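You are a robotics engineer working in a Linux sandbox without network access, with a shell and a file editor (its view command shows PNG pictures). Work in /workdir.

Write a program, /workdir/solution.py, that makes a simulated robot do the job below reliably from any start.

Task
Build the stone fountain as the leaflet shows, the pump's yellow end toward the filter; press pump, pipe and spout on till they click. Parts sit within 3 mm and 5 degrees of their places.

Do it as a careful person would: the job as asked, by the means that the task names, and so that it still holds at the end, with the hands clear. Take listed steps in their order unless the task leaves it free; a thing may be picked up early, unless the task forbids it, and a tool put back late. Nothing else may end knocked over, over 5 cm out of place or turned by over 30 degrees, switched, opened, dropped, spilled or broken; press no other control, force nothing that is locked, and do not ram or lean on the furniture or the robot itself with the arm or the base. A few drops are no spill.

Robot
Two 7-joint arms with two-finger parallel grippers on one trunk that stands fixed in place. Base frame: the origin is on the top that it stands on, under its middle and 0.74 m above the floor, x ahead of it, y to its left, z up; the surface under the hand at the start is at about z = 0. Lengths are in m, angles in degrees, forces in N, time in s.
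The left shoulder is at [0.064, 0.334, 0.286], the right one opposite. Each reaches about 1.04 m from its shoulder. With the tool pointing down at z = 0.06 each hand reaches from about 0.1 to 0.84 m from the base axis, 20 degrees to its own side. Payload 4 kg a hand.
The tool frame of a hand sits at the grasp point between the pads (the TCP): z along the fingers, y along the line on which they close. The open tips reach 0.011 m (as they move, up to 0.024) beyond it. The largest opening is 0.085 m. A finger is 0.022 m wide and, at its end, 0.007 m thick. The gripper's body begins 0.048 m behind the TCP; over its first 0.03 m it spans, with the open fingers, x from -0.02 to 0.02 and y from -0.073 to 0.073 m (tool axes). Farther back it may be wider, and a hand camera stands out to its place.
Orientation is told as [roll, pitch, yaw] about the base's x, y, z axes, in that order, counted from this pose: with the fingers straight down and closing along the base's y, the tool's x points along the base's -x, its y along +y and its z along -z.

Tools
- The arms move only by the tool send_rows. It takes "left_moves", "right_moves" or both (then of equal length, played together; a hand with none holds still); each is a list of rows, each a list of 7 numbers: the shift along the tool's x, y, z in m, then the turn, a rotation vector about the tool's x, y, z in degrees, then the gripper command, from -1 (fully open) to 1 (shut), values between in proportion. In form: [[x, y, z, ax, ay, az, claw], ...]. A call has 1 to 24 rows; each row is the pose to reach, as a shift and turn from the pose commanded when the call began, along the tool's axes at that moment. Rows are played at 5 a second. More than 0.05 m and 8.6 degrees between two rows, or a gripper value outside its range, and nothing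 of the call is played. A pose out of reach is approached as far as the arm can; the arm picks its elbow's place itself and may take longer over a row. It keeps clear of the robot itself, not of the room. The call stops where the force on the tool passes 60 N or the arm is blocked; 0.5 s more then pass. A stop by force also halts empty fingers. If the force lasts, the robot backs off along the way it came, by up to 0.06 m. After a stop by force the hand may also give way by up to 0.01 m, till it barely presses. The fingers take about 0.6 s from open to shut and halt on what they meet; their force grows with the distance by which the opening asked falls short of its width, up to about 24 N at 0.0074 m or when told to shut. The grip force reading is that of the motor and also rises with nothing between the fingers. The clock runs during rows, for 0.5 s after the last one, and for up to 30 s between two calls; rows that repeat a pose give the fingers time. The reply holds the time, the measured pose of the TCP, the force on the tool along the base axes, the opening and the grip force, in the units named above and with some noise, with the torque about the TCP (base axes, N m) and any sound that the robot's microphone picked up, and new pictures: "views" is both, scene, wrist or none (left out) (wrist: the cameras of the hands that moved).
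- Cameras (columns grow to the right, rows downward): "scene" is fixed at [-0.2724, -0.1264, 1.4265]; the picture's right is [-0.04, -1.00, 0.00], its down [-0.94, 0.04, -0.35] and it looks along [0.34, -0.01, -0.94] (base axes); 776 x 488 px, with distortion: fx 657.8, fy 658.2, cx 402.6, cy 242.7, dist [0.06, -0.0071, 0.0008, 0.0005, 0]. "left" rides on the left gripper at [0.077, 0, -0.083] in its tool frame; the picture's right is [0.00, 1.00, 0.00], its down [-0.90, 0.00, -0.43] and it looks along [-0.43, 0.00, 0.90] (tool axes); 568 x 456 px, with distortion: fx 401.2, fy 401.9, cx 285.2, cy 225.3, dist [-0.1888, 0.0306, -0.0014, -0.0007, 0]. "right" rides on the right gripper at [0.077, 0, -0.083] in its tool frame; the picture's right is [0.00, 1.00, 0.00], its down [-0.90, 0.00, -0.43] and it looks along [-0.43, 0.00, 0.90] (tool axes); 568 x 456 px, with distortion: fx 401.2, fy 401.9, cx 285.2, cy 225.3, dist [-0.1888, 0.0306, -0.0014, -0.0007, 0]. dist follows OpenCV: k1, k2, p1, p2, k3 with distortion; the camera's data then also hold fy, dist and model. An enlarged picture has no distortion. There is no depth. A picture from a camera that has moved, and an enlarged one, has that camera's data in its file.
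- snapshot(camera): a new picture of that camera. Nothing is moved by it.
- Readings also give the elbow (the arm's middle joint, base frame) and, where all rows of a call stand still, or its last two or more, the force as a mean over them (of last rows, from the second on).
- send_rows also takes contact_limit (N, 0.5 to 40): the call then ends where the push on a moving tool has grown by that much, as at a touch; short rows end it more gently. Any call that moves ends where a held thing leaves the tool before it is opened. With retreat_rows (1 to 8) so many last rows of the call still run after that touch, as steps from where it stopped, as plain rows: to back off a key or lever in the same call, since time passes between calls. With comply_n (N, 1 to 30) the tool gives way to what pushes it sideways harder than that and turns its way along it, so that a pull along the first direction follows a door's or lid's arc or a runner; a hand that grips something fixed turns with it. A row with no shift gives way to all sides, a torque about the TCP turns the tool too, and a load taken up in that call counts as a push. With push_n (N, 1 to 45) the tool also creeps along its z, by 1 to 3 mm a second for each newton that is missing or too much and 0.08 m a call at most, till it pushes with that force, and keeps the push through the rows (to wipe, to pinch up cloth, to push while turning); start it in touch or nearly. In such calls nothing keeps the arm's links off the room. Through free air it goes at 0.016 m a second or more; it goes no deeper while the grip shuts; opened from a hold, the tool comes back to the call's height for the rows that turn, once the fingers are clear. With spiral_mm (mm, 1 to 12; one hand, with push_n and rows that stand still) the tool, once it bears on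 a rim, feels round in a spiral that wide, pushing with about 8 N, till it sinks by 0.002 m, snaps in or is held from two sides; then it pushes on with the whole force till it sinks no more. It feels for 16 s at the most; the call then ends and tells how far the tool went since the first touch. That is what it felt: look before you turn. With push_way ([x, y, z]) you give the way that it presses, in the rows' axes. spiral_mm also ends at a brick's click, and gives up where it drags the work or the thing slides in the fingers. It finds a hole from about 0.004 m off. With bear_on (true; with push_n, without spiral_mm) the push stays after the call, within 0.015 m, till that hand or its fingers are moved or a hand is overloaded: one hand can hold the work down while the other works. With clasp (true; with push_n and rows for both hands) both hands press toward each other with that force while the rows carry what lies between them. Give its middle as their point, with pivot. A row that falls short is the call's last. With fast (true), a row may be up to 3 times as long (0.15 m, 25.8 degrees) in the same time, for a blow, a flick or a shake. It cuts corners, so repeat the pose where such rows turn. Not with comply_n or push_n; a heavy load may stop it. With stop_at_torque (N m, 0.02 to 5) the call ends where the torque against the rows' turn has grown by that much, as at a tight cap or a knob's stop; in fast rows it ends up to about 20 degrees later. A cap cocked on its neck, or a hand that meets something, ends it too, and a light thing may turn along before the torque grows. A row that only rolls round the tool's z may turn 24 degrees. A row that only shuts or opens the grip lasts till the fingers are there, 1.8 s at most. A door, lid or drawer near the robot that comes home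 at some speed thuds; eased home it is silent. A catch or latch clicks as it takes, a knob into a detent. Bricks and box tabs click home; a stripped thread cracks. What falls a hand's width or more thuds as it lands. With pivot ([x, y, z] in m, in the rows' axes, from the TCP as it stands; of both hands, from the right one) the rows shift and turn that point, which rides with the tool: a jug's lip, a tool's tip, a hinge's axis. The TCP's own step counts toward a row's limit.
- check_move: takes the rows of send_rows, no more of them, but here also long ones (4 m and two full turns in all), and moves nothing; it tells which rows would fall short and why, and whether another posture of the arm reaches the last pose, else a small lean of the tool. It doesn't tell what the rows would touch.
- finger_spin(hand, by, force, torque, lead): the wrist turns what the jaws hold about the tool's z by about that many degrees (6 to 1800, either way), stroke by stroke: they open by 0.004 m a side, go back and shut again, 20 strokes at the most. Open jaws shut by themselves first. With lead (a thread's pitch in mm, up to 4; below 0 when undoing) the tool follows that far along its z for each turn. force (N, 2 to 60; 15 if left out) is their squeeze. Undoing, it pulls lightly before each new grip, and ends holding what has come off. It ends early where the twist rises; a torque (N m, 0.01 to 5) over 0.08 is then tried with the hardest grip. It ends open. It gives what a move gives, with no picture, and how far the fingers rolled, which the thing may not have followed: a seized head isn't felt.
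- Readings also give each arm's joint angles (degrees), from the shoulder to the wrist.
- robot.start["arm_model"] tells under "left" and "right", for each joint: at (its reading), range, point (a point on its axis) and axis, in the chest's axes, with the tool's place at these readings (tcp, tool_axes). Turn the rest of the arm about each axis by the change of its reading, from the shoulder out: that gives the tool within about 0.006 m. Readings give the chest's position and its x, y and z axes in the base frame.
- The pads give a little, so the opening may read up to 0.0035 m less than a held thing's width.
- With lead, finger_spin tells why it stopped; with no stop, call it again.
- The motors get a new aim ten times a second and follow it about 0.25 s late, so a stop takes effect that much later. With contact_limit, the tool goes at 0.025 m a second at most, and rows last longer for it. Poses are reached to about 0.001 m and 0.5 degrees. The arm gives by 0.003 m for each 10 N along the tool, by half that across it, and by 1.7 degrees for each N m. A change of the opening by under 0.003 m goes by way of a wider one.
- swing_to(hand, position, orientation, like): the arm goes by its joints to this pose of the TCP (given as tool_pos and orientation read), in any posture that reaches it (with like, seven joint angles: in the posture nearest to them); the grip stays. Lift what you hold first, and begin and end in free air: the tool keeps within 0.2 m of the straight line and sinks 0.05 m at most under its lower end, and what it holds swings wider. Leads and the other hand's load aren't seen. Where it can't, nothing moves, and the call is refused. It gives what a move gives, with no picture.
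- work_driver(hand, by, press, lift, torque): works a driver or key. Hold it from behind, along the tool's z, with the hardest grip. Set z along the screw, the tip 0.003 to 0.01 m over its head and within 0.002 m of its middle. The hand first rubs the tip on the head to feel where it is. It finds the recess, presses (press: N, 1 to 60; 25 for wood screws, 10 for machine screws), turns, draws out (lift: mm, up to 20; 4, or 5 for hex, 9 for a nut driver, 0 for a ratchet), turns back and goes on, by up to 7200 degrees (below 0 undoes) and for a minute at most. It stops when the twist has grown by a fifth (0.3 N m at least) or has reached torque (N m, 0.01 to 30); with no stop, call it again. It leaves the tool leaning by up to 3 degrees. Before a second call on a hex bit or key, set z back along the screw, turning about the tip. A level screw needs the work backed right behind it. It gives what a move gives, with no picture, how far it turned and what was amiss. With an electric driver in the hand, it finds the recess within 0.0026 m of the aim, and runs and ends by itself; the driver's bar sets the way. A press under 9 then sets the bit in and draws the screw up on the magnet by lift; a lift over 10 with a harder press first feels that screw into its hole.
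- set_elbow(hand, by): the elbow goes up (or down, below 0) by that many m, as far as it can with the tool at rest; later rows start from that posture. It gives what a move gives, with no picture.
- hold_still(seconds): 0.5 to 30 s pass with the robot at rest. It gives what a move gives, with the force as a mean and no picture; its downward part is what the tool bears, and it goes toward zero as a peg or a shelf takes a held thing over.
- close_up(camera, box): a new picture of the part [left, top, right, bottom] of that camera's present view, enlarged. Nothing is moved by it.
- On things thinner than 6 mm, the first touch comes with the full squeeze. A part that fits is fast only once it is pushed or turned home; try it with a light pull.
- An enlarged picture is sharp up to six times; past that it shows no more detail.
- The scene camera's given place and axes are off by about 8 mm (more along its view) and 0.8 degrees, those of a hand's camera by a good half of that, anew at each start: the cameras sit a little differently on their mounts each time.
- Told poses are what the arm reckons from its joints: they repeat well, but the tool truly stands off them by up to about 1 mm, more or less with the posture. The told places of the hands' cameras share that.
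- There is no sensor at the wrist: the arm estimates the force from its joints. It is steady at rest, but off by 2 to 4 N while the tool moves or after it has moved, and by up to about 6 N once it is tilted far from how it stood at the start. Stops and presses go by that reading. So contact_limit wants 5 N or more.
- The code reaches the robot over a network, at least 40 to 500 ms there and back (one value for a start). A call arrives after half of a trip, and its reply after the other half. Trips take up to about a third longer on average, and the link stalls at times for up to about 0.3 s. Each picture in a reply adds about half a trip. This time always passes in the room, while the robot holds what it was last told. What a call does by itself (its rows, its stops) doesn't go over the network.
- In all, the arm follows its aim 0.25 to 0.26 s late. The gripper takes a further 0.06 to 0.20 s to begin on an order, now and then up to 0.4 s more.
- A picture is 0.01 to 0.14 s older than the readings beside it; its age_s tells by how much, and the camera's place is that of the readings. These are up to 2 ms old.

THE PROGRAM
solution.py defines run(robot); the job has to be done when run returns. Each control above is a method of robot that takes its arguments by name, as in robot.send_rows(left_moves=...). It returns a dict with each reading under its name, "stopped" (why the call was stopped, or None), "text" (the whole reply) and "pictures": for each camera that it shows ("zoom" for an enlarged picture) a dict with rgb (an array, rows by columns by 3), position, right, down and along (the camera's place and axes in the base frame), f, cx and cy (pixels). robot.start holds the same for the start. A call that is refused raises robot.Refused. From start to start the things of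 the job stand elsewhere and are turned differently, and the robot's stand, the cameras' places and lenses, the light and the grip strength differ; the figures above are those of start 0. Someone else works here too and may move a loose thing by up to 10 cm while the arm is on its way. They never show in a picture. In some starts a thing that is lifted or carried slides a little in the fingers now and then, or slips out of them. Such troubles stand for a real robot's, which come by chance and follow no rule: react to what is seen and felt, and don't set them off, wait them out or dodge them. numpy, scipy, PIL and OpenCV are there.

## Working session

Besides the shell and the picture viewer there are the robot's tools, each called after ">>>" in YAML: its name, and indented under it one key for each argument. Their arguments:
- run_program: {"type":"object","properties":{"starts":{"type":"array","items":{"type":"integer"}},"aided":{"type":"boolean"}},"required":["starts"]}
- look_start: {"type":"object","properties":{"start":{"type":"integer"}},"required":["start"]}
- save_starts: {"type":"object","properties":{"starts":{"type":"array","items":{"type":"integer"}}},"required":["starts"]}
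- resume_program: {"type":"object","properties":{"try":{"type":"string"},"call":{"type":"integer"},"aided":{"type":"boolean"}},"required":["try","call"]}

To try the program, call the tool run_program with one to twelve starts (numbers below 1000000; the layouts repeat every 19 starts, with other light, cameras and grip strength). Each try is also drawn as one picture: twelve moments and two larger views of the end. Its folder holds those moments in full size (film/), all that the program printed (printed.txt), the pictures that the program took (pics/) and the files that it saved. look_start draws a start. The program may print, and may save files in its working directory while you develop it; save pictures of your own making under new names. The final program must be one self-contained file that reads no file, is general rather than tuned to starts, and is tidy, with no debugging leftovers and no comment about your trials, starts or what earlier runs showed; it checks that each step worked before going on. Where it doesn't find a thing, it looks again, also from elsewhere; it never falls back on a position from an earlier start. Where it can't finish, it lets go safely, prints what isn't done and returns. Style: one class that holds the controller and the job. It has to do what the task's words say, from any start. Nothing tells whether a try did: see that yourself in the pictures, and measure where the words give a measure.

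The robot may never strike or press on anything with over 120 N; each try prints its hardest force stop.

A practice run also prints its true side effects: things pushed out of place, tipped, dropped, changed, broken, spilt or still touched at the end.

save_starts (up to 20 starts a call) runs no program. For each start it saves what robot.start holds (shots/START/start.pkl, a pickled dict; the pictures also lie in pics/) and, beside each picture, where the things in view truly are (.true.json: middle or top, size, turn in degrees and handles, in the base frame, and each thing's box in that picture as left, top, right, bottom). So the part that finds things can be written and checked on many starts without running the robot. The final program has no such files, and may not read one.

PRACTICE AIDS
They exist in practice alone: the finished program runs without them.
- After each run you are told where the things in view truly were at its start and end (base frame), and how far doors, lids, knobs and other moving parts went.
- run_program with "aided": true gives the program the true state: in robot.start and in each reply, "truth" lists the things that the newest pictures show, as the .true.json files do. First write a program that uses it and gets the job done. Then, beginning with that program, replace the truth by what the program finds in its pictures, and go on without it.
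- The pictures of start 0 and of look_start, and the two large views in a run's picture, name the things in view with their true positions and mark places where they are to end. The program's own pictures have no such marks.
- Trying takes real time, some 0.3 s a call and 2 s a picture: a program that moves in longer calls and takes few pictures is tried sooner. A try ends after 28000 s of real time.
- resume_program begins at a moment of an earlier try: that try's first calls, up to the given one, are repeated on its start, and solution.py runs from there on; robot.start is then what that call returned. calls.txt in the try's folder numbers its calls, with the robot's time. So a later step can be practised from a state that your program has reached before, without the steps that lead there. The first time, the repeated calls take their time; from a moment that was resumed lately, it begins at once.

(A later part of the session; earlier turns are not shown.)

```bash
cd /workdir && cat dev/p/5_find.py dev/p/6_motion.py
```

```text
# Finding things

# How far (mm along x, y, z and degrees about them) a thing that rests on the table may be from a guess.
RESTING = 4, 4, 0.7, 0.3, 0.3, 7


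def patches(view, colours):
    """Convex outlines of the picture's patches in these colours."""
    mask = cv2.morphologyEx(coloured(view, *colours).astype(np.uint8), cv2.MORPH_OPEN, np.ones((3, 3)))
    borders = cv2.findContours(cv2.morphologyEx(mask, cv2.MORPH_CLOSE, np.ones((5, 5))), cv2.RETR_EXTERNAL, cv2.CHAIN_APPROX_SIMPLE)[0]
    return [cv2.convexHull(border)[:, 0] for border in borders if cv2.contourArea(border) > 25]


def match_patch(item, view, patch, attitudes, floor):
    """Poses, one for each attitude, of a thing that rests at a height and fills a patch; and how far their outlines miss it."""
    ways = rings((1, 0), sides=16)[:, :2]
    wanted = (patch @ ways.T).max(0)
    frames = np.array([pose(axes=axes) for axes in attitudes])
    frames[:, 2, 3] = floor - apply(frames, item.hull)[..., 2].min(1)
    pixels = np.tile(wanted @ ways / 8, (len(frames), 1))
    for _ in range(3):
        frames[:, :3, 3] = ground(view, pixels, frames[:, 2, 3])
        miss = wanted - (project(view, apply(frames, item.hull)) @ ways.T).max(1)
        pixels += miss @ ways / 8
    return frames, np.abs(miss).mean(1) / wanted.mean()


def in_sight(view, item, frame):
    return visible(view, apply(frame, item.inside), item.shape).mean() > 0.6


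def colour_share(view, item, frame):
    """How much of a thing at this pose shows its own colours, each in its place."""
    points = apply(frame, item.inside)
    seen = visible(view, points, item.shape)
    share = (at_points(view, coloured(view, *item.colours), points) & seen).sum() / max(seen.sum(), 10)
    if YELLOW in item.colours:
        yellow = at_points(view, ndimage.binary_dilation(coloured(view, YELLOW)), apply(frame, item.hull * 0.93))
        share *= 1 if item.hull[yellow, 0].sum() > 0 else 0.3
    return share


def measure(item, views, guesses, spread):
    """The pose of a thing near one of the guesses, and how well edges and colours bear it out."""
    fits = [fit(item.shape, guess, views, pose(apply(guess, item.inside).mean(0)), spread) for guess in guesses]
    return best_of((frame, support * min(1, np.mean([colour_share(view, item, frame) for view in views]) / 0.55)) for frame, support in fits)


def slid(item, known, frame):
    """A known pose, shifted and turned on its support as little as it takes to match a measured one."""
    frames = frame @ like_turns(item)
    axes = level(frames[apart(frames, known)[1].argmin()] @ inv(known))[:3, :3] @ known[:3, :3]
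    return pose((*apply(frame, item.middle)[:2], apply(known, item.middle)[2]), axes) @ pose(-item.middle)


def like_turns(item):
    return yaws(np.arange(item.alike) * 360 / item.alike)


def upended(item, frame):
    """The pose in which a part's main body fills the same space the other way up."""
    return frame @ pose(item.shape[0].points[:, 2].max() * Z, turn(Y, 180))


def best_of(fits):
    return max(fits, key=lambda each: each[1], default=(None, 0.0))


def half_hidden_turns(name):
    """Turns of a thing that only its finer features tell apart."""
    angles = {'basin': range(0, 360, 15), 'cover': range(0, 60, 10)}.get(name, (0, 180) if THINGS[name].alike == 1 else (0,))
    return yaws(angles)


def likeness(item, frames, view, image, blur):
    """For many poses, how well the silhouette lies on contrasts and the body on the thing's colour, the image's last channel."""
    def look_up(pixels):
        return cv2.remap(image, pixels.reshape(len(frames), -1, 2).astype(np.float32), None, cv2.INTER_LINEAR,
                         borderMode=cv2.BORDER_REPLICATE)

    pixels = project(view, apply(frames, item.hull[::len(item.hull) // 45]))
    corners = np.take_along_axis(pixels, (pixels @ rings((1, 0), sides=16)[:, :2].T).argmax(1)[..., None], 1)[:, None]
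    sides = np.roll(corners, -1, 2) - corners
    points = corners + np.array([0.1, 0.37, 0.63, 0.9])[:, None, None] * sides
    across = unit(sides[..., ::-1] * [1, -1]) * (blur + 0.5)
    step = look_up(points - across) - look_up(points + across)
    contrast = step[..., :3] ** 2 @ [4, 4, 1]
    weight = np.tile(np.sqrt(norm(sides[:, 0], axis=2)) + 1e-6, 4)
    edge = np.average(contrast / (contrast + 0.2 ** 2) + step[..., 3], 1, weight)
    return (edge + 0.3) * look_up(project(view, apply(frames, item.inside[:30])))[..., 3].mean(1)


def tumbled(item, views, places, free_space):
    """The likeliest poses, in any attitude, of a part whose middle is near one of these places, by ever finer random samples."""
    random, count = np.random.default_rng(0), 9000
    frames = np.tile(np.eye(4), (count, 1, 1))
    frames[:, :3, :3] = turn(Z, random.uniform(0, 360, count)) @ random.choice(item.attitudes, count)
    frames[:, :3, 3] = random.choice(places, count)
    size = norm(item.hull - item.middle, axis=1).mean()
    for scatter, keep in zip(np.geomspace(0.006, 0.0007, 12), np.geomspace(150, 10, 12).astype(int)):
        brood = np.repeat(frames, max(1500 // len(frames), 1), 0)
        steps = random.normal(0, scatter, (len(brood), 6)) * random.random((len(brood), 1))
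        brood[:, :3, 3] += steps[:, :3] * [1, 1, 2]
        brood[:, :3, :3] = Rotation.from_rotvec(2 * steps[:, 3:] / size).as_matrix() @ brood[:, :3, :3]
        score = 0
        for view in views:
            blur = 0.7 * scatter * view.f / norm(view.pose[:3, 3] - places.mean(0))
            image = cv2.GaussianBlur(np.dstack([view.tint, view.hints]).astype(np.float32), (0, 0), blur)
            score += likeness(item, brood @ pose(-item.middle), view, image, blur).reshape(len(frames), -1)
        frames = brood.reshape(len(frames), -1, 4, 4)[np.arange(len(frames)), score.argmax(1)]
        points = apply(frames, item.inside[:12] - item.middle)
        frames = frames[np.argsort(-score.max(1) * (np.minimum(free_space(points), points[..., 2]) > -0.004).mean(1) ** 2)[:keep]]
    return frames @ pose(-item.middle)


def mottling(item, view, frame):
    """The fine pattern on the top face of a stone, as a unit vector."""
    grid = np.mgrid[-0.055:0.055:0.001, -0.03:0.03:0.001]
    points = np.column_stack([grid.reshape(2, -1).T, np.full(grid[0].size, item.hull[:, 2].max())])
    flat = (clearance(item.shape, points * [1.12, 1.12, 0.99], 0) < 0) & (norm(points[:, :2], axis=1) > 0.009)
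    mask = (flat & visible(view, apply(frame, points), item.shape)).reshape(grid[0].shape).astype(float)
    grey = at_points(view, view.tint[..., 2], apply(frame, points)).reshape(mask.shape)
    fine, coarse = (ndimage.gaussian_filter(grey * mask, blur) / (ndimage.gaussian_filter(mask, blur) + 1e-9) for blur in (1, 2))
    return unit(((fine - coarse).clip(-0.03, 0.03) * mask).ravel())


def find_fallen(name, views, guesses, pattern):
    """The pose and score of a part that lies roughly like one of the guesses; the pattern of its top face tells which side is up."""
    def merit(fitted):
        frame, score = fitted
        if tilt(frame) > 75:
            return score
        return score + (0.04 if pattern is None else max(pattern @ mottling(item, view, frame) for view in views) / 2 - 0.15)

    item, loose = PARTS[name], (2, 2, 3, 5, 5, 4)
    frame, _ = measure(item, views, guesses[:6], loose)
    sides = (frame, upended(item, frame))[:len(item.attitudes)]
    frame, score = max((measure(item, views, [side @ each], loose) for side in sides for each in half_hidden_turns(name)), key=merit)
    if item.reversible and tilt(frame) > 90:
        frame = upended(item, frame)
    if item.alike > 6:
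        frame = frame @ yaws([np.degrees(np.arctan2(-frame[2, 1], -frame[2, 0]))])[0]
    return frame, score


def find_leaflet(views):
    """The pose of the leaflet, whose pale board faces the robot, or None."""
    shares = np.linspace(0.02, 0.98, 25)[:, None]
    slope = unit(BOARD[3] - BOARD[0])
    sides = (BOARD[0], BOARD[1], slope), (BOARD[0], BOARD[3], X), (BOARD[1], BOARD[2], -X)
    inner, outer = (np.vstack([a + shares * (b - a) + offset * inward for a, b, inward in sides]) / 1000 for offset in (6, -7))
    frames = np.array([pose((x, y, 0), turn(Z, yaw)) for x, y, yaw in
                       product(np.arange(0.35, 0.85, 0.008), np.arange(-0.5, 0.3, 0.008), range(-102, -77, 4))])
    score = 0
    for view in views:
        pale = np.pad(ndimage.binary_closing(coloured(view, PAPER), iterations=2)[1:-1, 1:-1], 1)
        hits = at_points(view, pale, apply(frames, inner).reshape(-1, 3)) & ~at_points(view, pale, apply(frames, outer).reshape(-1, 3))
        hits = (hits & in_picture(view, apply(frames, outer).reshape(-1, 3))).reshape(len(frames), 3, -1).mean(2)
        score = np.maximum(score, hits)
    best = (score[:, 0] * (0.3 + score[:, 1] + score[:, 2])).argmax()
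    return frames[best] if score[best, 0] > 0.4 and score[best, 1:].max() > 0.2 else None


class FountainBuilder:
    """Controls the two arms and does the job. A step that fails raises RuntimeError and is taken again."""

    def __init__(self, robot):
        self.robot, self.readings = robot, robot.start
        self.random = np.random.default_rng(0)
        self.arms = [self.new_arm('left'), self.new_arm('right')]
        self.places = {'mast': pose(), 'unseen': pose(), 'wall': pose(0.6 * X), 'side': pose(-0.55 * Y)}
        self.places.update({f'{arm.name} foot': pose(arm.points[0] * [1, 1, 0]) for arm in self.arms})
        self.built, self.fallen, self.last_seen, self.patterns = ['basin'], set(), {}, {}
        self.table_tint = {}
        self.clicked, self.setbacks = False, 0

    def new_arm(self, name):
        arm = upright_arm(self.readings['arm_model'][name], self.readings['chest position'])
        arm.name, arm.width, arm.parked, arm.goal, arm.failed = name, OPEN, False, PARKED, []
        arm.load = arm.grip = arm.hold = None
        arm.aim = self.tool(arm)
        arm.lens = self.readings['pictures'][name]
        arm.mount = inv(arm.aim) @ camera_pose(arm.lens)
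        return arm

    # Readings and room to move

    def tool(self, arm):
        axes = Rotation.from_euler('xyz', self.readings[f'{arm.name}_orientation'], degrees=True).as_matrix()
        return pose(self.readings[f'{arm.name}_tool_pos'], axes @ TOOL_DOWN)

    def joints(self, arm):
        return np.array(self.readings[f'{arm.name}_joint angles'])

    def opening(self, arm):
        return self.readings[f'{arm.name}_opening']

    def other(self, arm):
        return self.arms[arm is self.arms[0]]

    def balls(self, arm, joints, width, laden=False):
        """Centres for each posture, and radii, of the balls round an arm, its hand and, if laden, its load."""
        frames, hand = link_frames(arm, joints), hand_balls(width)
        if laden and arm.load:
            load = THINGS[arm.load]
            points = apply(arm.grip, np.vstack([load.inside[:40], load.hull[::len(load.hull) // 30]]))
            hand = np.vstack([hand, np.column_stack([points, np.zeros(len(points))])])
        centres = [apply(frames[:, link], [[*arm.points[0, :2], height]]) for link, height, _ in ARM_BALLS]
        centres.append(apply(frames[:, 6] @ arm.tool, hand[:, :3]))
        return np.concatenate(centres, 1), np.append([radius for *_, radius in ARM_BALLS], hand[:, 3])

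    def gaps(self, arm, joints, width, skip=None, laden=False, others=None):
        """For each posture, how far each moving ball is from the room, the other arm and the arm's own root."""
        centres, radii = self.balls(arm, joints, width, laden)
        other = self.other(arm)
        far_centres, far_radii = self.balls(other, self.joints(other) if others is None else others, OPEN)
        big = far_radii > 0.015
        gap = (norm(centres[:, :, None] - far_centres[:, big], axis=3) - far_radii[big]).min(2) - 0.012
        gap[:, 10:] = np.minimum(gap[:, 10:], (norm(centres[:, 10:, None] - centres[:, None, :6], axis=3) - radii[:6]).min(2))
        gap = np.minimum(gap, centres[..., 2]) - radii
        for name, frame in self.places.items():
            if name != skip:
                margin = 0.008 if name in ('wall', 'side', 'leaflet') else 0
                gap = np.minimum(gap, clearance(THINGS[name].shape, apply(inv(frame), centres), radii + margin))
        gap[:, :10] -= 0.015
        return gap[:, 4:]

    def free_space(self, name, points, radius=0):
        """How far balls are from the table's edges and from everything but one thing."""
        edges = [points[..., 0] + 0.08 - radius]
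        if 'basin' in self.places:
            edges.append(0.6 - np.abs(points[..., 1] - self.places['basin'][1, 3]) - radius)
        return np.min(edges + [clearance(THINGS[other].shape, apply(inv(frame), points), radius)
                               for other, frame in self.places.items() if other != name], 0)

    def stances(self, arm, targets, rise, width, skip=None):
        """For each tool pose, the cost of coming down onto it and the best posture to begin in."""
        costs, tops = np.full(len(targets), np.inf), np.zeros((len(targets), 7))
        index, top = postures(arm, above(targets, rise))
        joints, cost = top, (top[:, 2] / 90) ** 2 + (top[:, 4] / 110) ** 4 + np.abs(top - self.joints(arm)).max(1) / 200
        cost += sum(8 * shortfall(np.abs(top - each).max(1), 70) for each in arm.failed)
        for height in np.linspace(rise, 0, 3 if rise else 1):
            if len(index):
                joints, there = follow(arm, joints, above(targets[index], height), 3)
                room = joint_room(arm, joints)
                gaps = self.gaps(arm, joints, OPEN if height == rise else width, skip, others=PARKED)
                cost = cost + shortfall(room, 25) + 20 * shortfall(room, 11) + 0.4 * shortfall(np.abs(joints[:, 5]), 15)
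                cost = cost + 0.7 * shortfall(gaps, 0.02).sum(1)
                good = there & (room > 3) & (gaps.min(1) > 0)
                index, top, joints, cost = index[good], top[good], joints[good], cost[good]
        for k in np.argsort(-cost):
            costs[index[k]], tops[index[k]] = cost[k], top[k]
        return costs, tops

    def can_reach(self, arm, target, width, skip=None, margin=0.0):
        """Whether the tool can go from where it is straight to a pose."""
        joints, start = [self.joints(arm)], self.tool(arm)
        change = inv(start) @ target
        change = np.append(change[:3, 3], Rotation.from_matrix(change[:3, :3]).as_rotvec())
        for share in (0.25, 0.5, 0.75, 1):
            joints, there = follow(arm, joints, start @ nudge(share * change))
            if not there[0] or joint_room(arm, joints)[0] < 2 or self.gaps(arm, joints, width, skip, True).min() < margin:
                return False
        return True

    # Moves

    def note(self, reply):
        self.readings = reply
        self.clicked |= 'snap' in str(reply.get('heard', ''))
        return reply['stopped']

    def move(self, arm, target, step=0.02, rest=0, **options):
        """Moves the tool along a straight line; returns why it was stopped, if it was."""
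        change = inv(arm.aim) @ target
        row = np.append(change[:3, 3], Rotation.from_matrix(change[:3, :3]).as_rotvec(degrees=True))
        count = int(np.clip(np.ceil(max(norm(row[:3]) / step, norm(row[3:]) / 6)), 1, 24 - rest))
        rows = [[*(row * min(k / count, 1)).tolist(), 1 - 2 * arm.width / OPEN] for k in range(1, count + rest + 1)]
        stopped = self.note(self.robot.send_rows(**{f'{arm.name}_moves': rows}, **options))
        arm.aim, arm.parked = self.tool(arm) if stopped or 'push_n' in options else target, False
        return stopped

    def set_fingers(self, arm, width):
        arm.width = float(min(width, OPEN))
        self.move(arm, arm.aim, rest=1)

    def swing(self, arm, start, goal):
        """Goes straight from one posture to another, by halves where the tool's path is too curved for one swing."""
        path = tool_poses(arm, np.linspace(start, goal, 20))
        places, angles = path[:, :3, 3], Rotation.from_matrix(path[-1, :3, :3] @ TOOL_DOWN).as_euler('xyz', degrees=True)
        reply = None
        if (norm(places - np.linspace(places[0], places[-1], 20), axis=1).max() < 0.15
                and places[:, 2].min() > places[[0, -1], 2].min() - 0.03):
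            try:
                reply = self.robot.swing_to(hand=arm.name, position=places[-1].tolist(), orientation=angles.tolist(), like=goal.tolist())
            except self.robot.Refused:
                if np.abs(goal - start).max() < 20:
                    raise
        if reply is None:
            self.swing(arm, start, (start + goal) / 2)
            self.swing(arm, (start + goal) / 2, goal)
            return
        stopped = self.note(reply)
        arm.aim = self.tool(arm) if stopped else path[-1]
        self.check_load(arm)
        if stopped:
            raise RuntimeError(f'the {arm.name} arm was stopped on its way')

    def way_cost(self, arm, way):
        """The cost of a chain of postures: for its length, for coming near things, and for carrying a part high or over them."""
        joints = np.vstack([np.linspace(a, b, int(np.abs(a - b).max() / 2.5) + 3) for a, b in zip(way, way[1:])])
        gaps, places = self.gaps(arm, joints, arm.width, laden=True).min(1), tool_poses(arm, joints)[:, :3, 3]
        run = np.append(0, norm(np.diff(places, axis=0), axis=1).cumsum())
        wanted = np.minimum(np.minimum(gaps[0] + 0.2 * run, gaps[-1] + 0.2 * (run[-1] - run)), 0.025)
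        if (gaps < np.minimum(wanted - 0.004, 0.005)).any():
            return np.inf
        cost = ((wanted - gaps).max() / 0.005) ** 2 + np.abs(np.diff(way, axis=0)).max(1).sum() / 100 + 0.2 * len(way)
        if arm.load:
            below = [clearance(THINGS[name].shape, apply(inv(frame), places * [1, 1, 0]), 0) < 0.045
                     for name, frame in self.places.items() if name not in self.built[1:]]
            cost += np.diff(run) @ (40 * places[1:, 2] + 8 * np.any(below, 0)[1:])
        return cost

    def travel(self, arm, goal):
        """Takes the arm to a posture by the best of a number of ways, with ever wider detours while none is clear."""
        start, arm.goal, arm.parked = self.joints(arm), goal, False
        best = np.array([start, goal]) if not arm.load else route(arm, start, goal, np.zeros((2, 3)), 0, np.zeros(3))
        least = self.way_cost(arm, best)
        for attempt in range(200):
            if least < (attempt - 25 * bool(arm.load)) / 2 + 3:
                break
            lifts = self.random.uniform(0.01, min(0.08 + attempt / 400, 0.3), (2, 1)) * (self.random.random((2, 1)) < 0.6)
            lifts = lifts * unit(Z + self.random.normal(0, attempt / 400, (2, 3)))
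            way = route(arm, start, goal, lifts, self.random.random(), self.random.normal(0, 0.01 + attempt / 1200, 3))
            cost = self.way_cost(arm, way)
            if cost < least:
                least, best = cost, way
        if np.isinf(least):
            raise RuntimeError(f'the {arm.name} arm has no clear way')
        for a, b in zip(best, best[1:]):
            self.swing(arm, a, b)

    def park(self, arm):
        if not arm.parked:
            self.travel(arm, PARKED)
            if arm.width < OPEN and not arm.load:
                self.set_fingers(arm, OPEN)
            arm.parked = True

    def check_load(self, arm):
        """Raises if the fingers have closed further than the part that they should hold allows."""
        if arm.load and self.opening(arm) < max(arm.width + 0.0012, arm.hold.width / 2):
            name, arm.load = arm.load, None
            self.lose(name, self.tool(arm))
            raise RuntimeError(f'the {name} is not between the fingers')

    def lose(self, name, frame):
        """Notes that a part lies somehow, perhaps near this pose."""
        self.places.pop(name, None)
        self.fallen.add(name)
        self.last_seen[name] = frame[:3, 3]
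```

```bash
cd /workdir && cat dev/p/7_look.py; cat mk.sh mkd.sh lg.sh; cat dev/tail.py
```

```text
    # Looking

    def outlook(self, arm=None, tool=None):
        """A view without a new picture: where a hand's camera at a tool pose, or the scene camera, looks and what is in its way."""
        lens = arm.lens if arm else self.robot.start['pictures']['scene']
        view = SimpleNamespace(pose=tool @ arm.mount if arm else camera_pose(lens), f=lens['f'], rgb=lens['rgb'],
                               centre=np.array([lens['cx'], lens['cy']]), bulge=lens.get('dist', [0])[0])
        view.hiding = [(THINGS[name].shape, frame) for name, frame in self.places.items() if name not in ROOM]
        if arm:
            view.hiding.append((finger_shape(self.opening(arm)), tool))
            if arm.load:
                view.hiding.append((THINGS[arm.load].shape, tool @ arm.grip))
        centres, radii = zip(*(self.balls(each, self.joints(each), OPEN) for each in self.arms))
        centres, radii = np.hstack(centres)[0], np.hstack(radii)
        far = norm(centres - view.pose[:3, 3], axis=1) > 0.2
        view.balls = centres[far], radii[far]
        return view

    def look(self, arm=None, around=None):
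        """An undistorted view from a hand's camera, or from the scene camera; enlarged on points if they are given."""
        view, camera = (self.outlook(arm, self.tool(arm)), arm.name) if arm else (self.outlook(), 'scene')
        size = np.array(view.rgb.shape[1::-1])
        middle = half = size / 2
        if around is not None:
            flat = np.clip((project(view, around) - view.centre) / view.f, -1, 1)
            pixels = np.clip(flat * (1 + 0.9 * view.bulge * (flat ** 2).sum(1, keepdims=True)) * view.f + view.centre, 0, size)
            half = half * np.clip((np.ptp(pixels, axis=0) / size).max(), 0.3, 1)
            middle = np.clip((pixels.min(0) + pixels.max(0)) / 2, half, size - half)
        box = [round(value) for value in (*(middle - half), *(middle + half))]
        picture = self.robot.close_up(camera=camera, box=box)['pictures']['zoom']
        view.f, view.centre = picture['f'], np.array([picture['cx'], picture['cy']]) - 0.5
        view.rgb = cv2.GaussianBlur(picture['rgb'].astype(np.float32), (0, 0), 0.7)
        self.balance(view, camera)
        return view

    def balance(self, view, camera):
        """Gives the view its colours relative to the table's, which is the commonest colour where the table is in sight."""
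        logs = np.log(view.rgb + 8)
        tint = np.dstack([logs[..., 0] - logs[..., 1], logs[..., 2] - logs[..., 1], logs[..., 1]])
        pixels = np.array(list(product(range(4, tint.shape[1], 12), range(4, tint.shape[0], 12))))
        points = ground(view, pixels, 0)
        points = points[(np.abs(points[:, :2] - [0.28, -0.05]) < [0.3, 0.5]).all(1)]
        samples = at_points(view, tint, points[visible(view, points)])
        if camera not in self.table_tint:
            crowd = (norm(samples[:, None, :2] - samples[:, :2], axis=2) < 0.03).sum(1)
            self.table_tint[camera] = samples[crowd.argmax()]
        samples = samples[norm(samples[:, :2] - self.table_tint[camera][:2], axis=1) < 0.07]
        if len(samples) > 150:
            self.table_tint[camera] = np.median(samples, 0)
        view.tint = tint - self.table_tint[camera]

    def calibrate(self, arm, views):
        """Finds from the open fingers' pads how the hand's camera sits on its mount, and corrects its views."""
        pads = pad_shape()
        local = [SimpleNamespace(**{**vars(view), 'pose': arm.mount, 'hiding': [], 'balls': (np.zeros((0, 3)), 0)}) for view in views]
        seen, _ = best_of(fit(pads, up(shift), local, pose(), [4] * 3 + [0.35] * 3) for shift in (-0.014, -0.007, 0, 0.007, 0.014))
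        seen, support = fit(pads, pose(seen[:3, 3]), local, pose(), [1] * 3 + [0.5] * 3)
        if support > 0.65:
            change = inv(arm.mount) @ inv(seen) @ arm.mount
            arm.mount = arm.mount @ change
            for view in views:
                view.pose = view.pose @ change
        return support > 0.65

    def is_vacant(self, name, frame):
        """Whether a thing could be at this pose: over the table, and where nothing else is."""
        return (self.free_space(name, apply(frame, THINGS[name].inside)) < 0).mean() < 0.25

    def spot(self, name, view):
        """The pose and score of a thing whose place is not known, from the patch of its colour that fits it best."""
        item, guesses = THINGS[name], []
        for patch in patches(view, item.colours):
            frames, misses = match_patch(item, view, patch, turn(Z, np.arange(0, 180 / item.alike, 7.5)), 0)
            guess = frames[misses.argmin()]
            if misses.min() < 0.3 and self.is_vacant(name, guess) and in_sight(view, item, guess):
                guesses += list(guess @ half_hidden_turns(name))
        return measure(item, [view], guesses, RESTING)

    def survey(self, view, wanted=None, turns=np.eye(4)[None]):
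        """Brings the places of the loose things up to date with a view; a thing that has gone from its place is forgotten."""
        names = ['basin', 'stand', *PARTS]
        for name in names:
            item, known = THINGS[name], self.places.get(name)
            if known is not None and (name == wanted or (name not in self.built and in_sight(view, item, known))):
                frame, score = measure(item, [view], known @ turns if name == wanted else [known], RESTING)
                self.places[name], self.last_seen[name] = slid(item, known, frame), known[:3, 3]
                if score < (0.3 if name in self.fallen else 0.55 if name == wanted else 0.45):
                    del self.places[name]
        found = {name: self.spot(name, view) for name in names if name not in (*self.places, *self.fallen, 'pipe')}
        for name, (frame, score) in sorted(found.items(), key=lambda each: -each[1][1]):
            if score > 0.6 and self.is_vacant(name, frame):
                self.places[name] = level(frame * [[1], [1], [0], [1]])
        if 'stand' in self.places and 'pipe' not in (*self.places, *self.fallen):
            standing = up(0.012) @ self.places['stand']
            if measure(THINGS['pipe'], [view], [standing], RESTING)[1] > 0.58:
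                self.places['pipe'] = standing

    def overviews(self):
        """Yields views from one lookout after another, each of which has been surveyed."""
        for arm, lookout in product(sorted(self.arms, key=lambda arm: arm.parked), LOOKOUTS[[1, 2, 0, 3]]):
            self.park(self.other(arm))
            self.travel(arm, lookout)
            view = self.look(arm)
            self.survey(view)
            yield view

    def look_from_sides(self, arm, tool, points, own=None, count=2):
        """Enlarged views of points, from places round a tool pose that lie far apart and show them best."""
        shifts = np.array([shift for shift in rings((0.02, 0), (0.04, 0), (0.06, 0), sides=8)
                           if self.can_reach(arm, pose(shift) @ tool, arm.width, margin=0.008)])
        if not len(shifts):
            raise RuntimeError('there is no room to look from')
        worth = np.array([visible(self.outlook(arm, pose(shift) @ tool), points, own).mean() for shift in shifts])
        picks = np.array(list(product(range(len(shifts)), repeat=count)))
        spacing = norm(shifts[picks] - shifts[np.roll(picks, 1, 1)], axis=2).min(1)
        views = []
        for shift in shifts[picks[(worth[picks].sum(1) + 9 * np.minimum(spacing, 0.09) - 2 * spacing).argmax()]]:
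            self.carry(arm, pose(shift) @ tool)
            views.append(self.look(arm, np.vstack([points + offset for offset in rings((0.012, 0), sides=4)])))
        return views

    def hints(self, name, view):
        """An image that is 1 where a view shows a part's colours, but less where a known thing accounts for them."""
        image = coloured(view, *PARTS[name].colours).astype(float)
        for other, frame in self.places.items():
            item, covered = THINGS[other], np.zeros(image.shape, np.uint8)
            corners = apply(frame, item.hull + 0.003 * unit(item.hull - item.middle))
            if other not in ROOM and in_picture(view, apply(frame, item.inside)).any():
                cv2.fillConvexPoly(covered, cv2.convexHull(project(view, corners).clip(-30000, 30000).astype(np.int32)), 1)
                image[(covered > 0) & (coloured(view, *item.colours) if item.colours else True)] *= 0.3
        return image

    def strays(self, name, view):
        """Places on the table where a view shows a part's colours and no known thing accounts for them."""
        item, found = PARTS[name], []
        mask = self.hints(name, view)[::2, ::2] == 1
        points = ground(view, 2 * np.argwhere(mask)[:, ::-1], 0.005)
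        view = SimpleNamespace(**{**vars(view), 'hiding': view.hiding + [(THINGS['mast'].shape, pose())]})
        mask[mask] = visible(view, points) & (self.free_space(name, points) > 0)
        labels, count = ndimage.label(ndimage.binary_opening(mask, np.ones((2, 2))))
        for number in range(1, count + 1):
            patch = labels == number
            place = ground(view, 2 * np.argwhere(patch)[:, ::-1], 0.01).mean(0)
            area = patch.sum() * (2 * norm(place - view.pose[:3, 3]) / view.f) ** 2
            border = ndimage.binary_dilation(patch, iterations=4) & ~patch
            if area > 0.25 * np.sort(np.ptp(item.hull, axis=0))[1:].prod() and coloured(view, TABLE)[::2, ::2][border].mean() > 0.2:
                found.append(place)
        return sorted(found, key=lambda place: norm(place - self.last_seen.get(name, 0)))

    def examine(self, name, spot):
        """Looks down on a spot from three sides for a part that may lie there in any way; returns its pose and score."""
        tools = np.array([pose((*spot[:2], height), turn(Z, yaw) @ TOOL_DOWN @ turn(Y, 25)) @ pose(-0.08 * X)
                          for yaw, height in product(range(0, 360, 20), (0.24, 0.3))])
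        tools = np.vstack([pose(shift) @ tools for shift in [np.zeros(3), *rings((0.08, 0), sides=4)]])
        options = [(arm, *self.stances(arm, tools, 0, OPEN)) for arm in self.arms]
        toll = 40 * norm(tools[:, :3, 3] - np.tile(tools[:36:2, :3, 3].repeat(2, 0), (5, 1)), axis=1)
        arm, costs, tops = min(options, key=lambda option: (option[1] + toll).min() + option[0].parked)
        if np.isinf(costs.min()):
            return None, 0.0
        self.park(self.other(arm))
        self.travel(arm, tops[(costs + toll).argmin()])
        item = PARTS[name]
        radius = 0.08 + norm(item.hull - item.middle, axis=1).max()
        views = self.look_from_sides(arm, arm.aim, rings((radius, 0.03), (0.05, 0.03), sides=16) + spot * [1, 1, 0], count=3)
        places = self.random.uniform((-0.11, -0.11, 0.004), (0.11, 0.11, 0.17), (200000, 3)) + spot * [1, 1, 0]
        for view in views:
            view.hints = self.hints(name, view)
            places = places[at_points(view, ndimage.grey_closing(view.hints, 7), places) > self.random.random(len(places))]
        places = places[(self.free_space(name, places) > 0.002) & np.any([visible(view, places) for view in views], 0)]
        if not len(places):
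            return None, 0.0
        frame, score = find_fallen(name, views, tumbled(item, views, places, partial(self.free_space, name)), self.patterns.get(name))
        return frame, score * self.is_vacant(name, frame) * any(in_sight(view, item, frame) for view in views)

    def suspects(self, name):
        """Yields spots where a part may be: in sight of the hand, where it was last seen, in the basin, and all over the table."""
        for arm in self.arms:
            if not arm.parked:
                view = self.look(arm)
                self.survey(view)
                yield from self.strays(name, view)[:1]
        if name in self.fallen:
            basin, last = self.places['basin'][:3, 3], self.last_seen[name]
            yield from [basin, last] if norm((basin - last)[:2]) < 0.13 else [last, basin]
        for view in self.overviews():
            yield from [None] + self.strays(name, view)
        yield from (self.places[each][:3, 3] for each in ('basin', 'cover', 'stand') if each in self.places)
        yield from apply(self.places['basin'], rings((0.14, 0), sides=6))

    def locate(self, name):
        """Makes sure that a part's place is known; a doubtful match counts only if there is no better one anywhere."""
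        tried, fits = [], []
        for spot in () if name in self.places else self.suspects(name):
            if name not in self.places and spot is not None and all(norm((spot - each)[:2]) > 0.05 for each in tried):
                tried.append(spot)
                fits.append(self.examine(name, spot))
            if name in self.places or best_of(fits)[1] > 0.7:
                break
        if name not in self.places:
            if best_of(fits)[1] < 0.45:
                raise RuntimeError(f'the {name} is not to be found')
            self.places[name] = best_of(fits)[0]

    def get_ready(self):
        """Calibrates the hands' cameras, finds the leaflet and the table's end, and takes stock of the things."""
        views = []
        for arm in self.arms[::-1]:
            self.park(self.other(arm))
            own = []
            for lookout in LOOKOUTS:
                self.travel(arm, lookout)
                own.append(self.look(arm))
                if len(own) >= 3 and self.calibrate(arm, own):
                    break
            else:
                raise RuntimeError(f'the {arm.name} camera does not show its fingers')
            views += own
        self.take_stock(views)
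        views = self.overviews()
        while not {'basin', *PARTS} <= set(self.places) and next(views, None):
            pass
        if 'basin' not in self.places:
            raise RuntimeError('the basin is not to be seen')

    def take_stock(self, views):
        leaflet = find_leaflet(views)
        if leaflet is None:
            raise RuntimeError('the leaflet is not to be seen')
        leaflet, _ = fit(THINGS['leaflet'].shape, leaflet, views, leaflet, (6, 6, 0.1, 0.01, 0.01, 2))
        self.places.pop('unseen', None)
        table = np.vstack([ground(view, np.argwhere(ndimage.binary_erosion(coloured(view, TABLE), iterations=4))[::20, ::-1], 0)
                           for view in views])
        self.places.update(leaflet=leaflet, wall=pose((leaflet[0, 3] + 0.11) * X), side=pose(np.percentile(table[:, 1], 0.2) * Y))
        for view in views:
            view.hiding += [(THINGS[name].shape, frame) for name, frame in self.places.items() if name not in ROOM]
            self.survey(view)

#!/bin/bash
cd /workdir; cat dev/p/[1-9]*.py > dev/fountain.py
if [ "$1" = final ]; then cp dev/fountain.py solution.py; else cat dev/fountain.py dev/debug.py $1 > solution.py; fi
python3 -m py_compile solution.py && wc -l dev/fountain.py
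#!/bin/bash
# mkd.sh 'python expr for DROP'
cd /workdir; ./mk.sh dev/tail.py; echo "DROP.update($1)" >> solution.py
#!/bin/bash
# lg.sh RUN : short log of setbacks
grep -E "^(DROP|setback|EXAMINE|EXC|PLAN.*(staged|cost [0-9][0-9])|HOME.*False [0-9]\.|HOME.*False [0-9][0-9]\.|[A-Za-z]*Error|not put)" /workdir/runs/$1/log.txt | sed 's/setback: the //; s/is not between the fingers/fell/' | cut -c1-130 | uniq -c | sed 's/^ *1 //' | head -${2:-40}
_fit = fit
FITS = []
def fit(shape, guess, views, about, spread):
    r = _fit(shape, guess, views, about, spread)
    name = next((n for n, t in THINGS.items() if t.shape is shape), 'pads')
    FITS.append((name, guess, [getattr(v, 'n', 0) for v in views], about, spread, r)); return r
DROP = {}
class Dev(FountainBuilder):
    left = None; dropped = ()
    def insert(s, arm, name):
        if not hasattr(s, 'dice'): s.dice = np.random.default_rng()
        if name not in s.dropped and s.dice.random() < DROP.get(name, 0):
            s.dropped += (name,); s.left = s.dice.uniform(0.1, 1) * norm((s.tool(arm) - s.places['basin'])[:2, 3])
        return super().insert(arm, name)
    def swing(s, arm, a, b):
        if s.left is not None and arm.load:
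            Q = np.linspace(a, b, 30); run = np.append(0, norm(np.diff(tool_poses(arm, Q)[:, :2, 3], axis=0), axis=1).cumsum())
            if run[-1] > s.left:
                k = np.searchsorted(run, s.left); s.left = None; super().swing(arm, a, Q[k]); w = arm.width
                print('DROP', arm.load, s.tool(arm)[:3, 3]); arm.width = arm.hold.width + 0.006
                s.move(arm, pose(0.04 * unit((s.places['basin'] - arm.aim)[:3, 3] * [1, 1, 0]) + 0.01 * Z) @ arm.aim, step=0.012); s.set_fingers(arm, w); s.check_load(arm)
                return
            left, s.left = s.left - run[-1], None; super().swing(arm, a, b); s.left = left; return
        return super().swing(arm, a, b)
    def look(s, arm=None, around=None):
        v = super().look(arm, around); v.n = s.robot.n
        names = {id(t.shape): n for n, t in THINGS.items()}
        s.views[v.n] = (SimpleNamespace(pose=v.pose, f=v.f, centre=v.centre, balls=v.balls) if len(s.views) > 8 else v, dict(why=traceback.extract_stack()[-2].name, hiding=[(names.get(id(sh), sh), F) for sh, F in v.hiding], table=s.table_tint[arm.name if arm else 'scene'],
                                truth={k: t for k, t in s.robot.truth.items() if t['n'] == v.n}, tool=s.tool(arm) if arm else None))
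        return v
    def true(s, name, F):
        t = s.robot.truth.get(name)
        if not t or F is None: return ''
        h = THINGS[name].hull; c = apply(F, (h.min(0) + h.max(0)) / 2 * [0, 0, 1]); a = 360 / THINGS[name].alike
        return f"err {(c - t['centre']) * 1000} yaw {(np.degrees(np.arctan2(F[1, 0], F[0, 0])) - t['yaw'] + a / 2) % a - a / 2:.1f} tilt {tilt(F):.1f}/{t['tilt']} foot {t['foot_top_z'][0]}" + ('' if t['n'] >= s.robot.n - 1 else ' (old)')
    def plan(s, name, *a):
        t = time.process_time(); p = super().plan(name, *a)
        if not p: print('PLAN', name, 'none: staged slide'); return p
        print('PLAN', name, p.arm.name, f'cost {p.cost:.1f} lean {lean_of(p.tool):.0f}', 'direct' if p.direct else 'staged', f'w{p.hold.width*1000:.0f}', p.joints.round(), f'{time.process_time() - t:.1f}s'); return p
    def survey(s, view, wanted=None, *a):
        old = dict(s.places); k = len(FITS); super().survey(view, wanted, *a)
        print('SURVEY', view.n, 'lost', [n for n in old if n not in s.places], 'new', [n for n in s.places if n not in old], 'moved', [n for n in old if n in s.places and apart(old[n], s.places[n])[0] > 0.01],
              *([wanted, np.array([f[5][1] for f in FITS[k:] if f[0] == wanted]), s.true(wanted, s.places.get(wanted))] if wanted else []))
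    def measure_load(s, arm):
        g = arm.grip; k = len(FITS); n = arm.load
        try: return super().measure_load(arm)
        finally: print('LOAD', s.robot.n, n, np.array([f[5][1] for f in FITS[k:]]), 'change', short(inv(g) @ arm.grip), s.true(n, s.tool(arm) @ arm.grip))
    def sight(s, arm, name, *a):
        o = PARTS[name].onto; old = s.places[o]
        try: return super().sight(arm, name, *a)
        finally: print('SIGHT', s.robot.n, o, f'{FITS[-1][5][1]:.2f}', 'change', (s.places[o] - old)[:3, 3] * 1000, s.true(o, s.places[o]))
    def is_home(s, name):
        r = super().is_home(name); d, a = apart(s.seats(name), s.places[name]); print('HOME', name, r, f'{d.min()*1000:.1f}mm {a.min():.1f}deg', s.true(name, s.places[name])); return r
    def examine(s, name, spot):
        r = super().examine(name, spot); print('EXAMINE', s.robot.n, name, spot, f'{r[1]:.2f}', s.true(name, r[0])); return r
    def calibrate(s, arm, views):
        r = super().calibrate(arm, views); print('CAL', arm.name, f'{FITS[-1][5][1]:.2f}', short(arm.mount)); return r
def run(robot):
    import sys
    out = sys.stdout; sys.stdout = open('log.txt', 'w', buffering=1); tap = Tap(robot); b = Dev(tap); b.views = {}
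    try: b.build()
    except Exception: print('EXC', traceback.format_exc()[-700:])
    finally:
        sys.stdout = out
        pickle.dump(({n: dict(d, pose=v.pose, f=v.f, centre=v.centre, balls=v.balls) for n, (v, d) in b.views.items()}, FITS), open('views.pkl', 'wb'))
        print('built', len(b.built) - 1, f'cpu {time.process_time():.0f}', *[l.strip().replace('setback: the ','').replace(' is not between the fingers',' fell')[:80] for l in open('log.txt') if l[0].islower() or 'Error' in l][:12], sep='; ')
```

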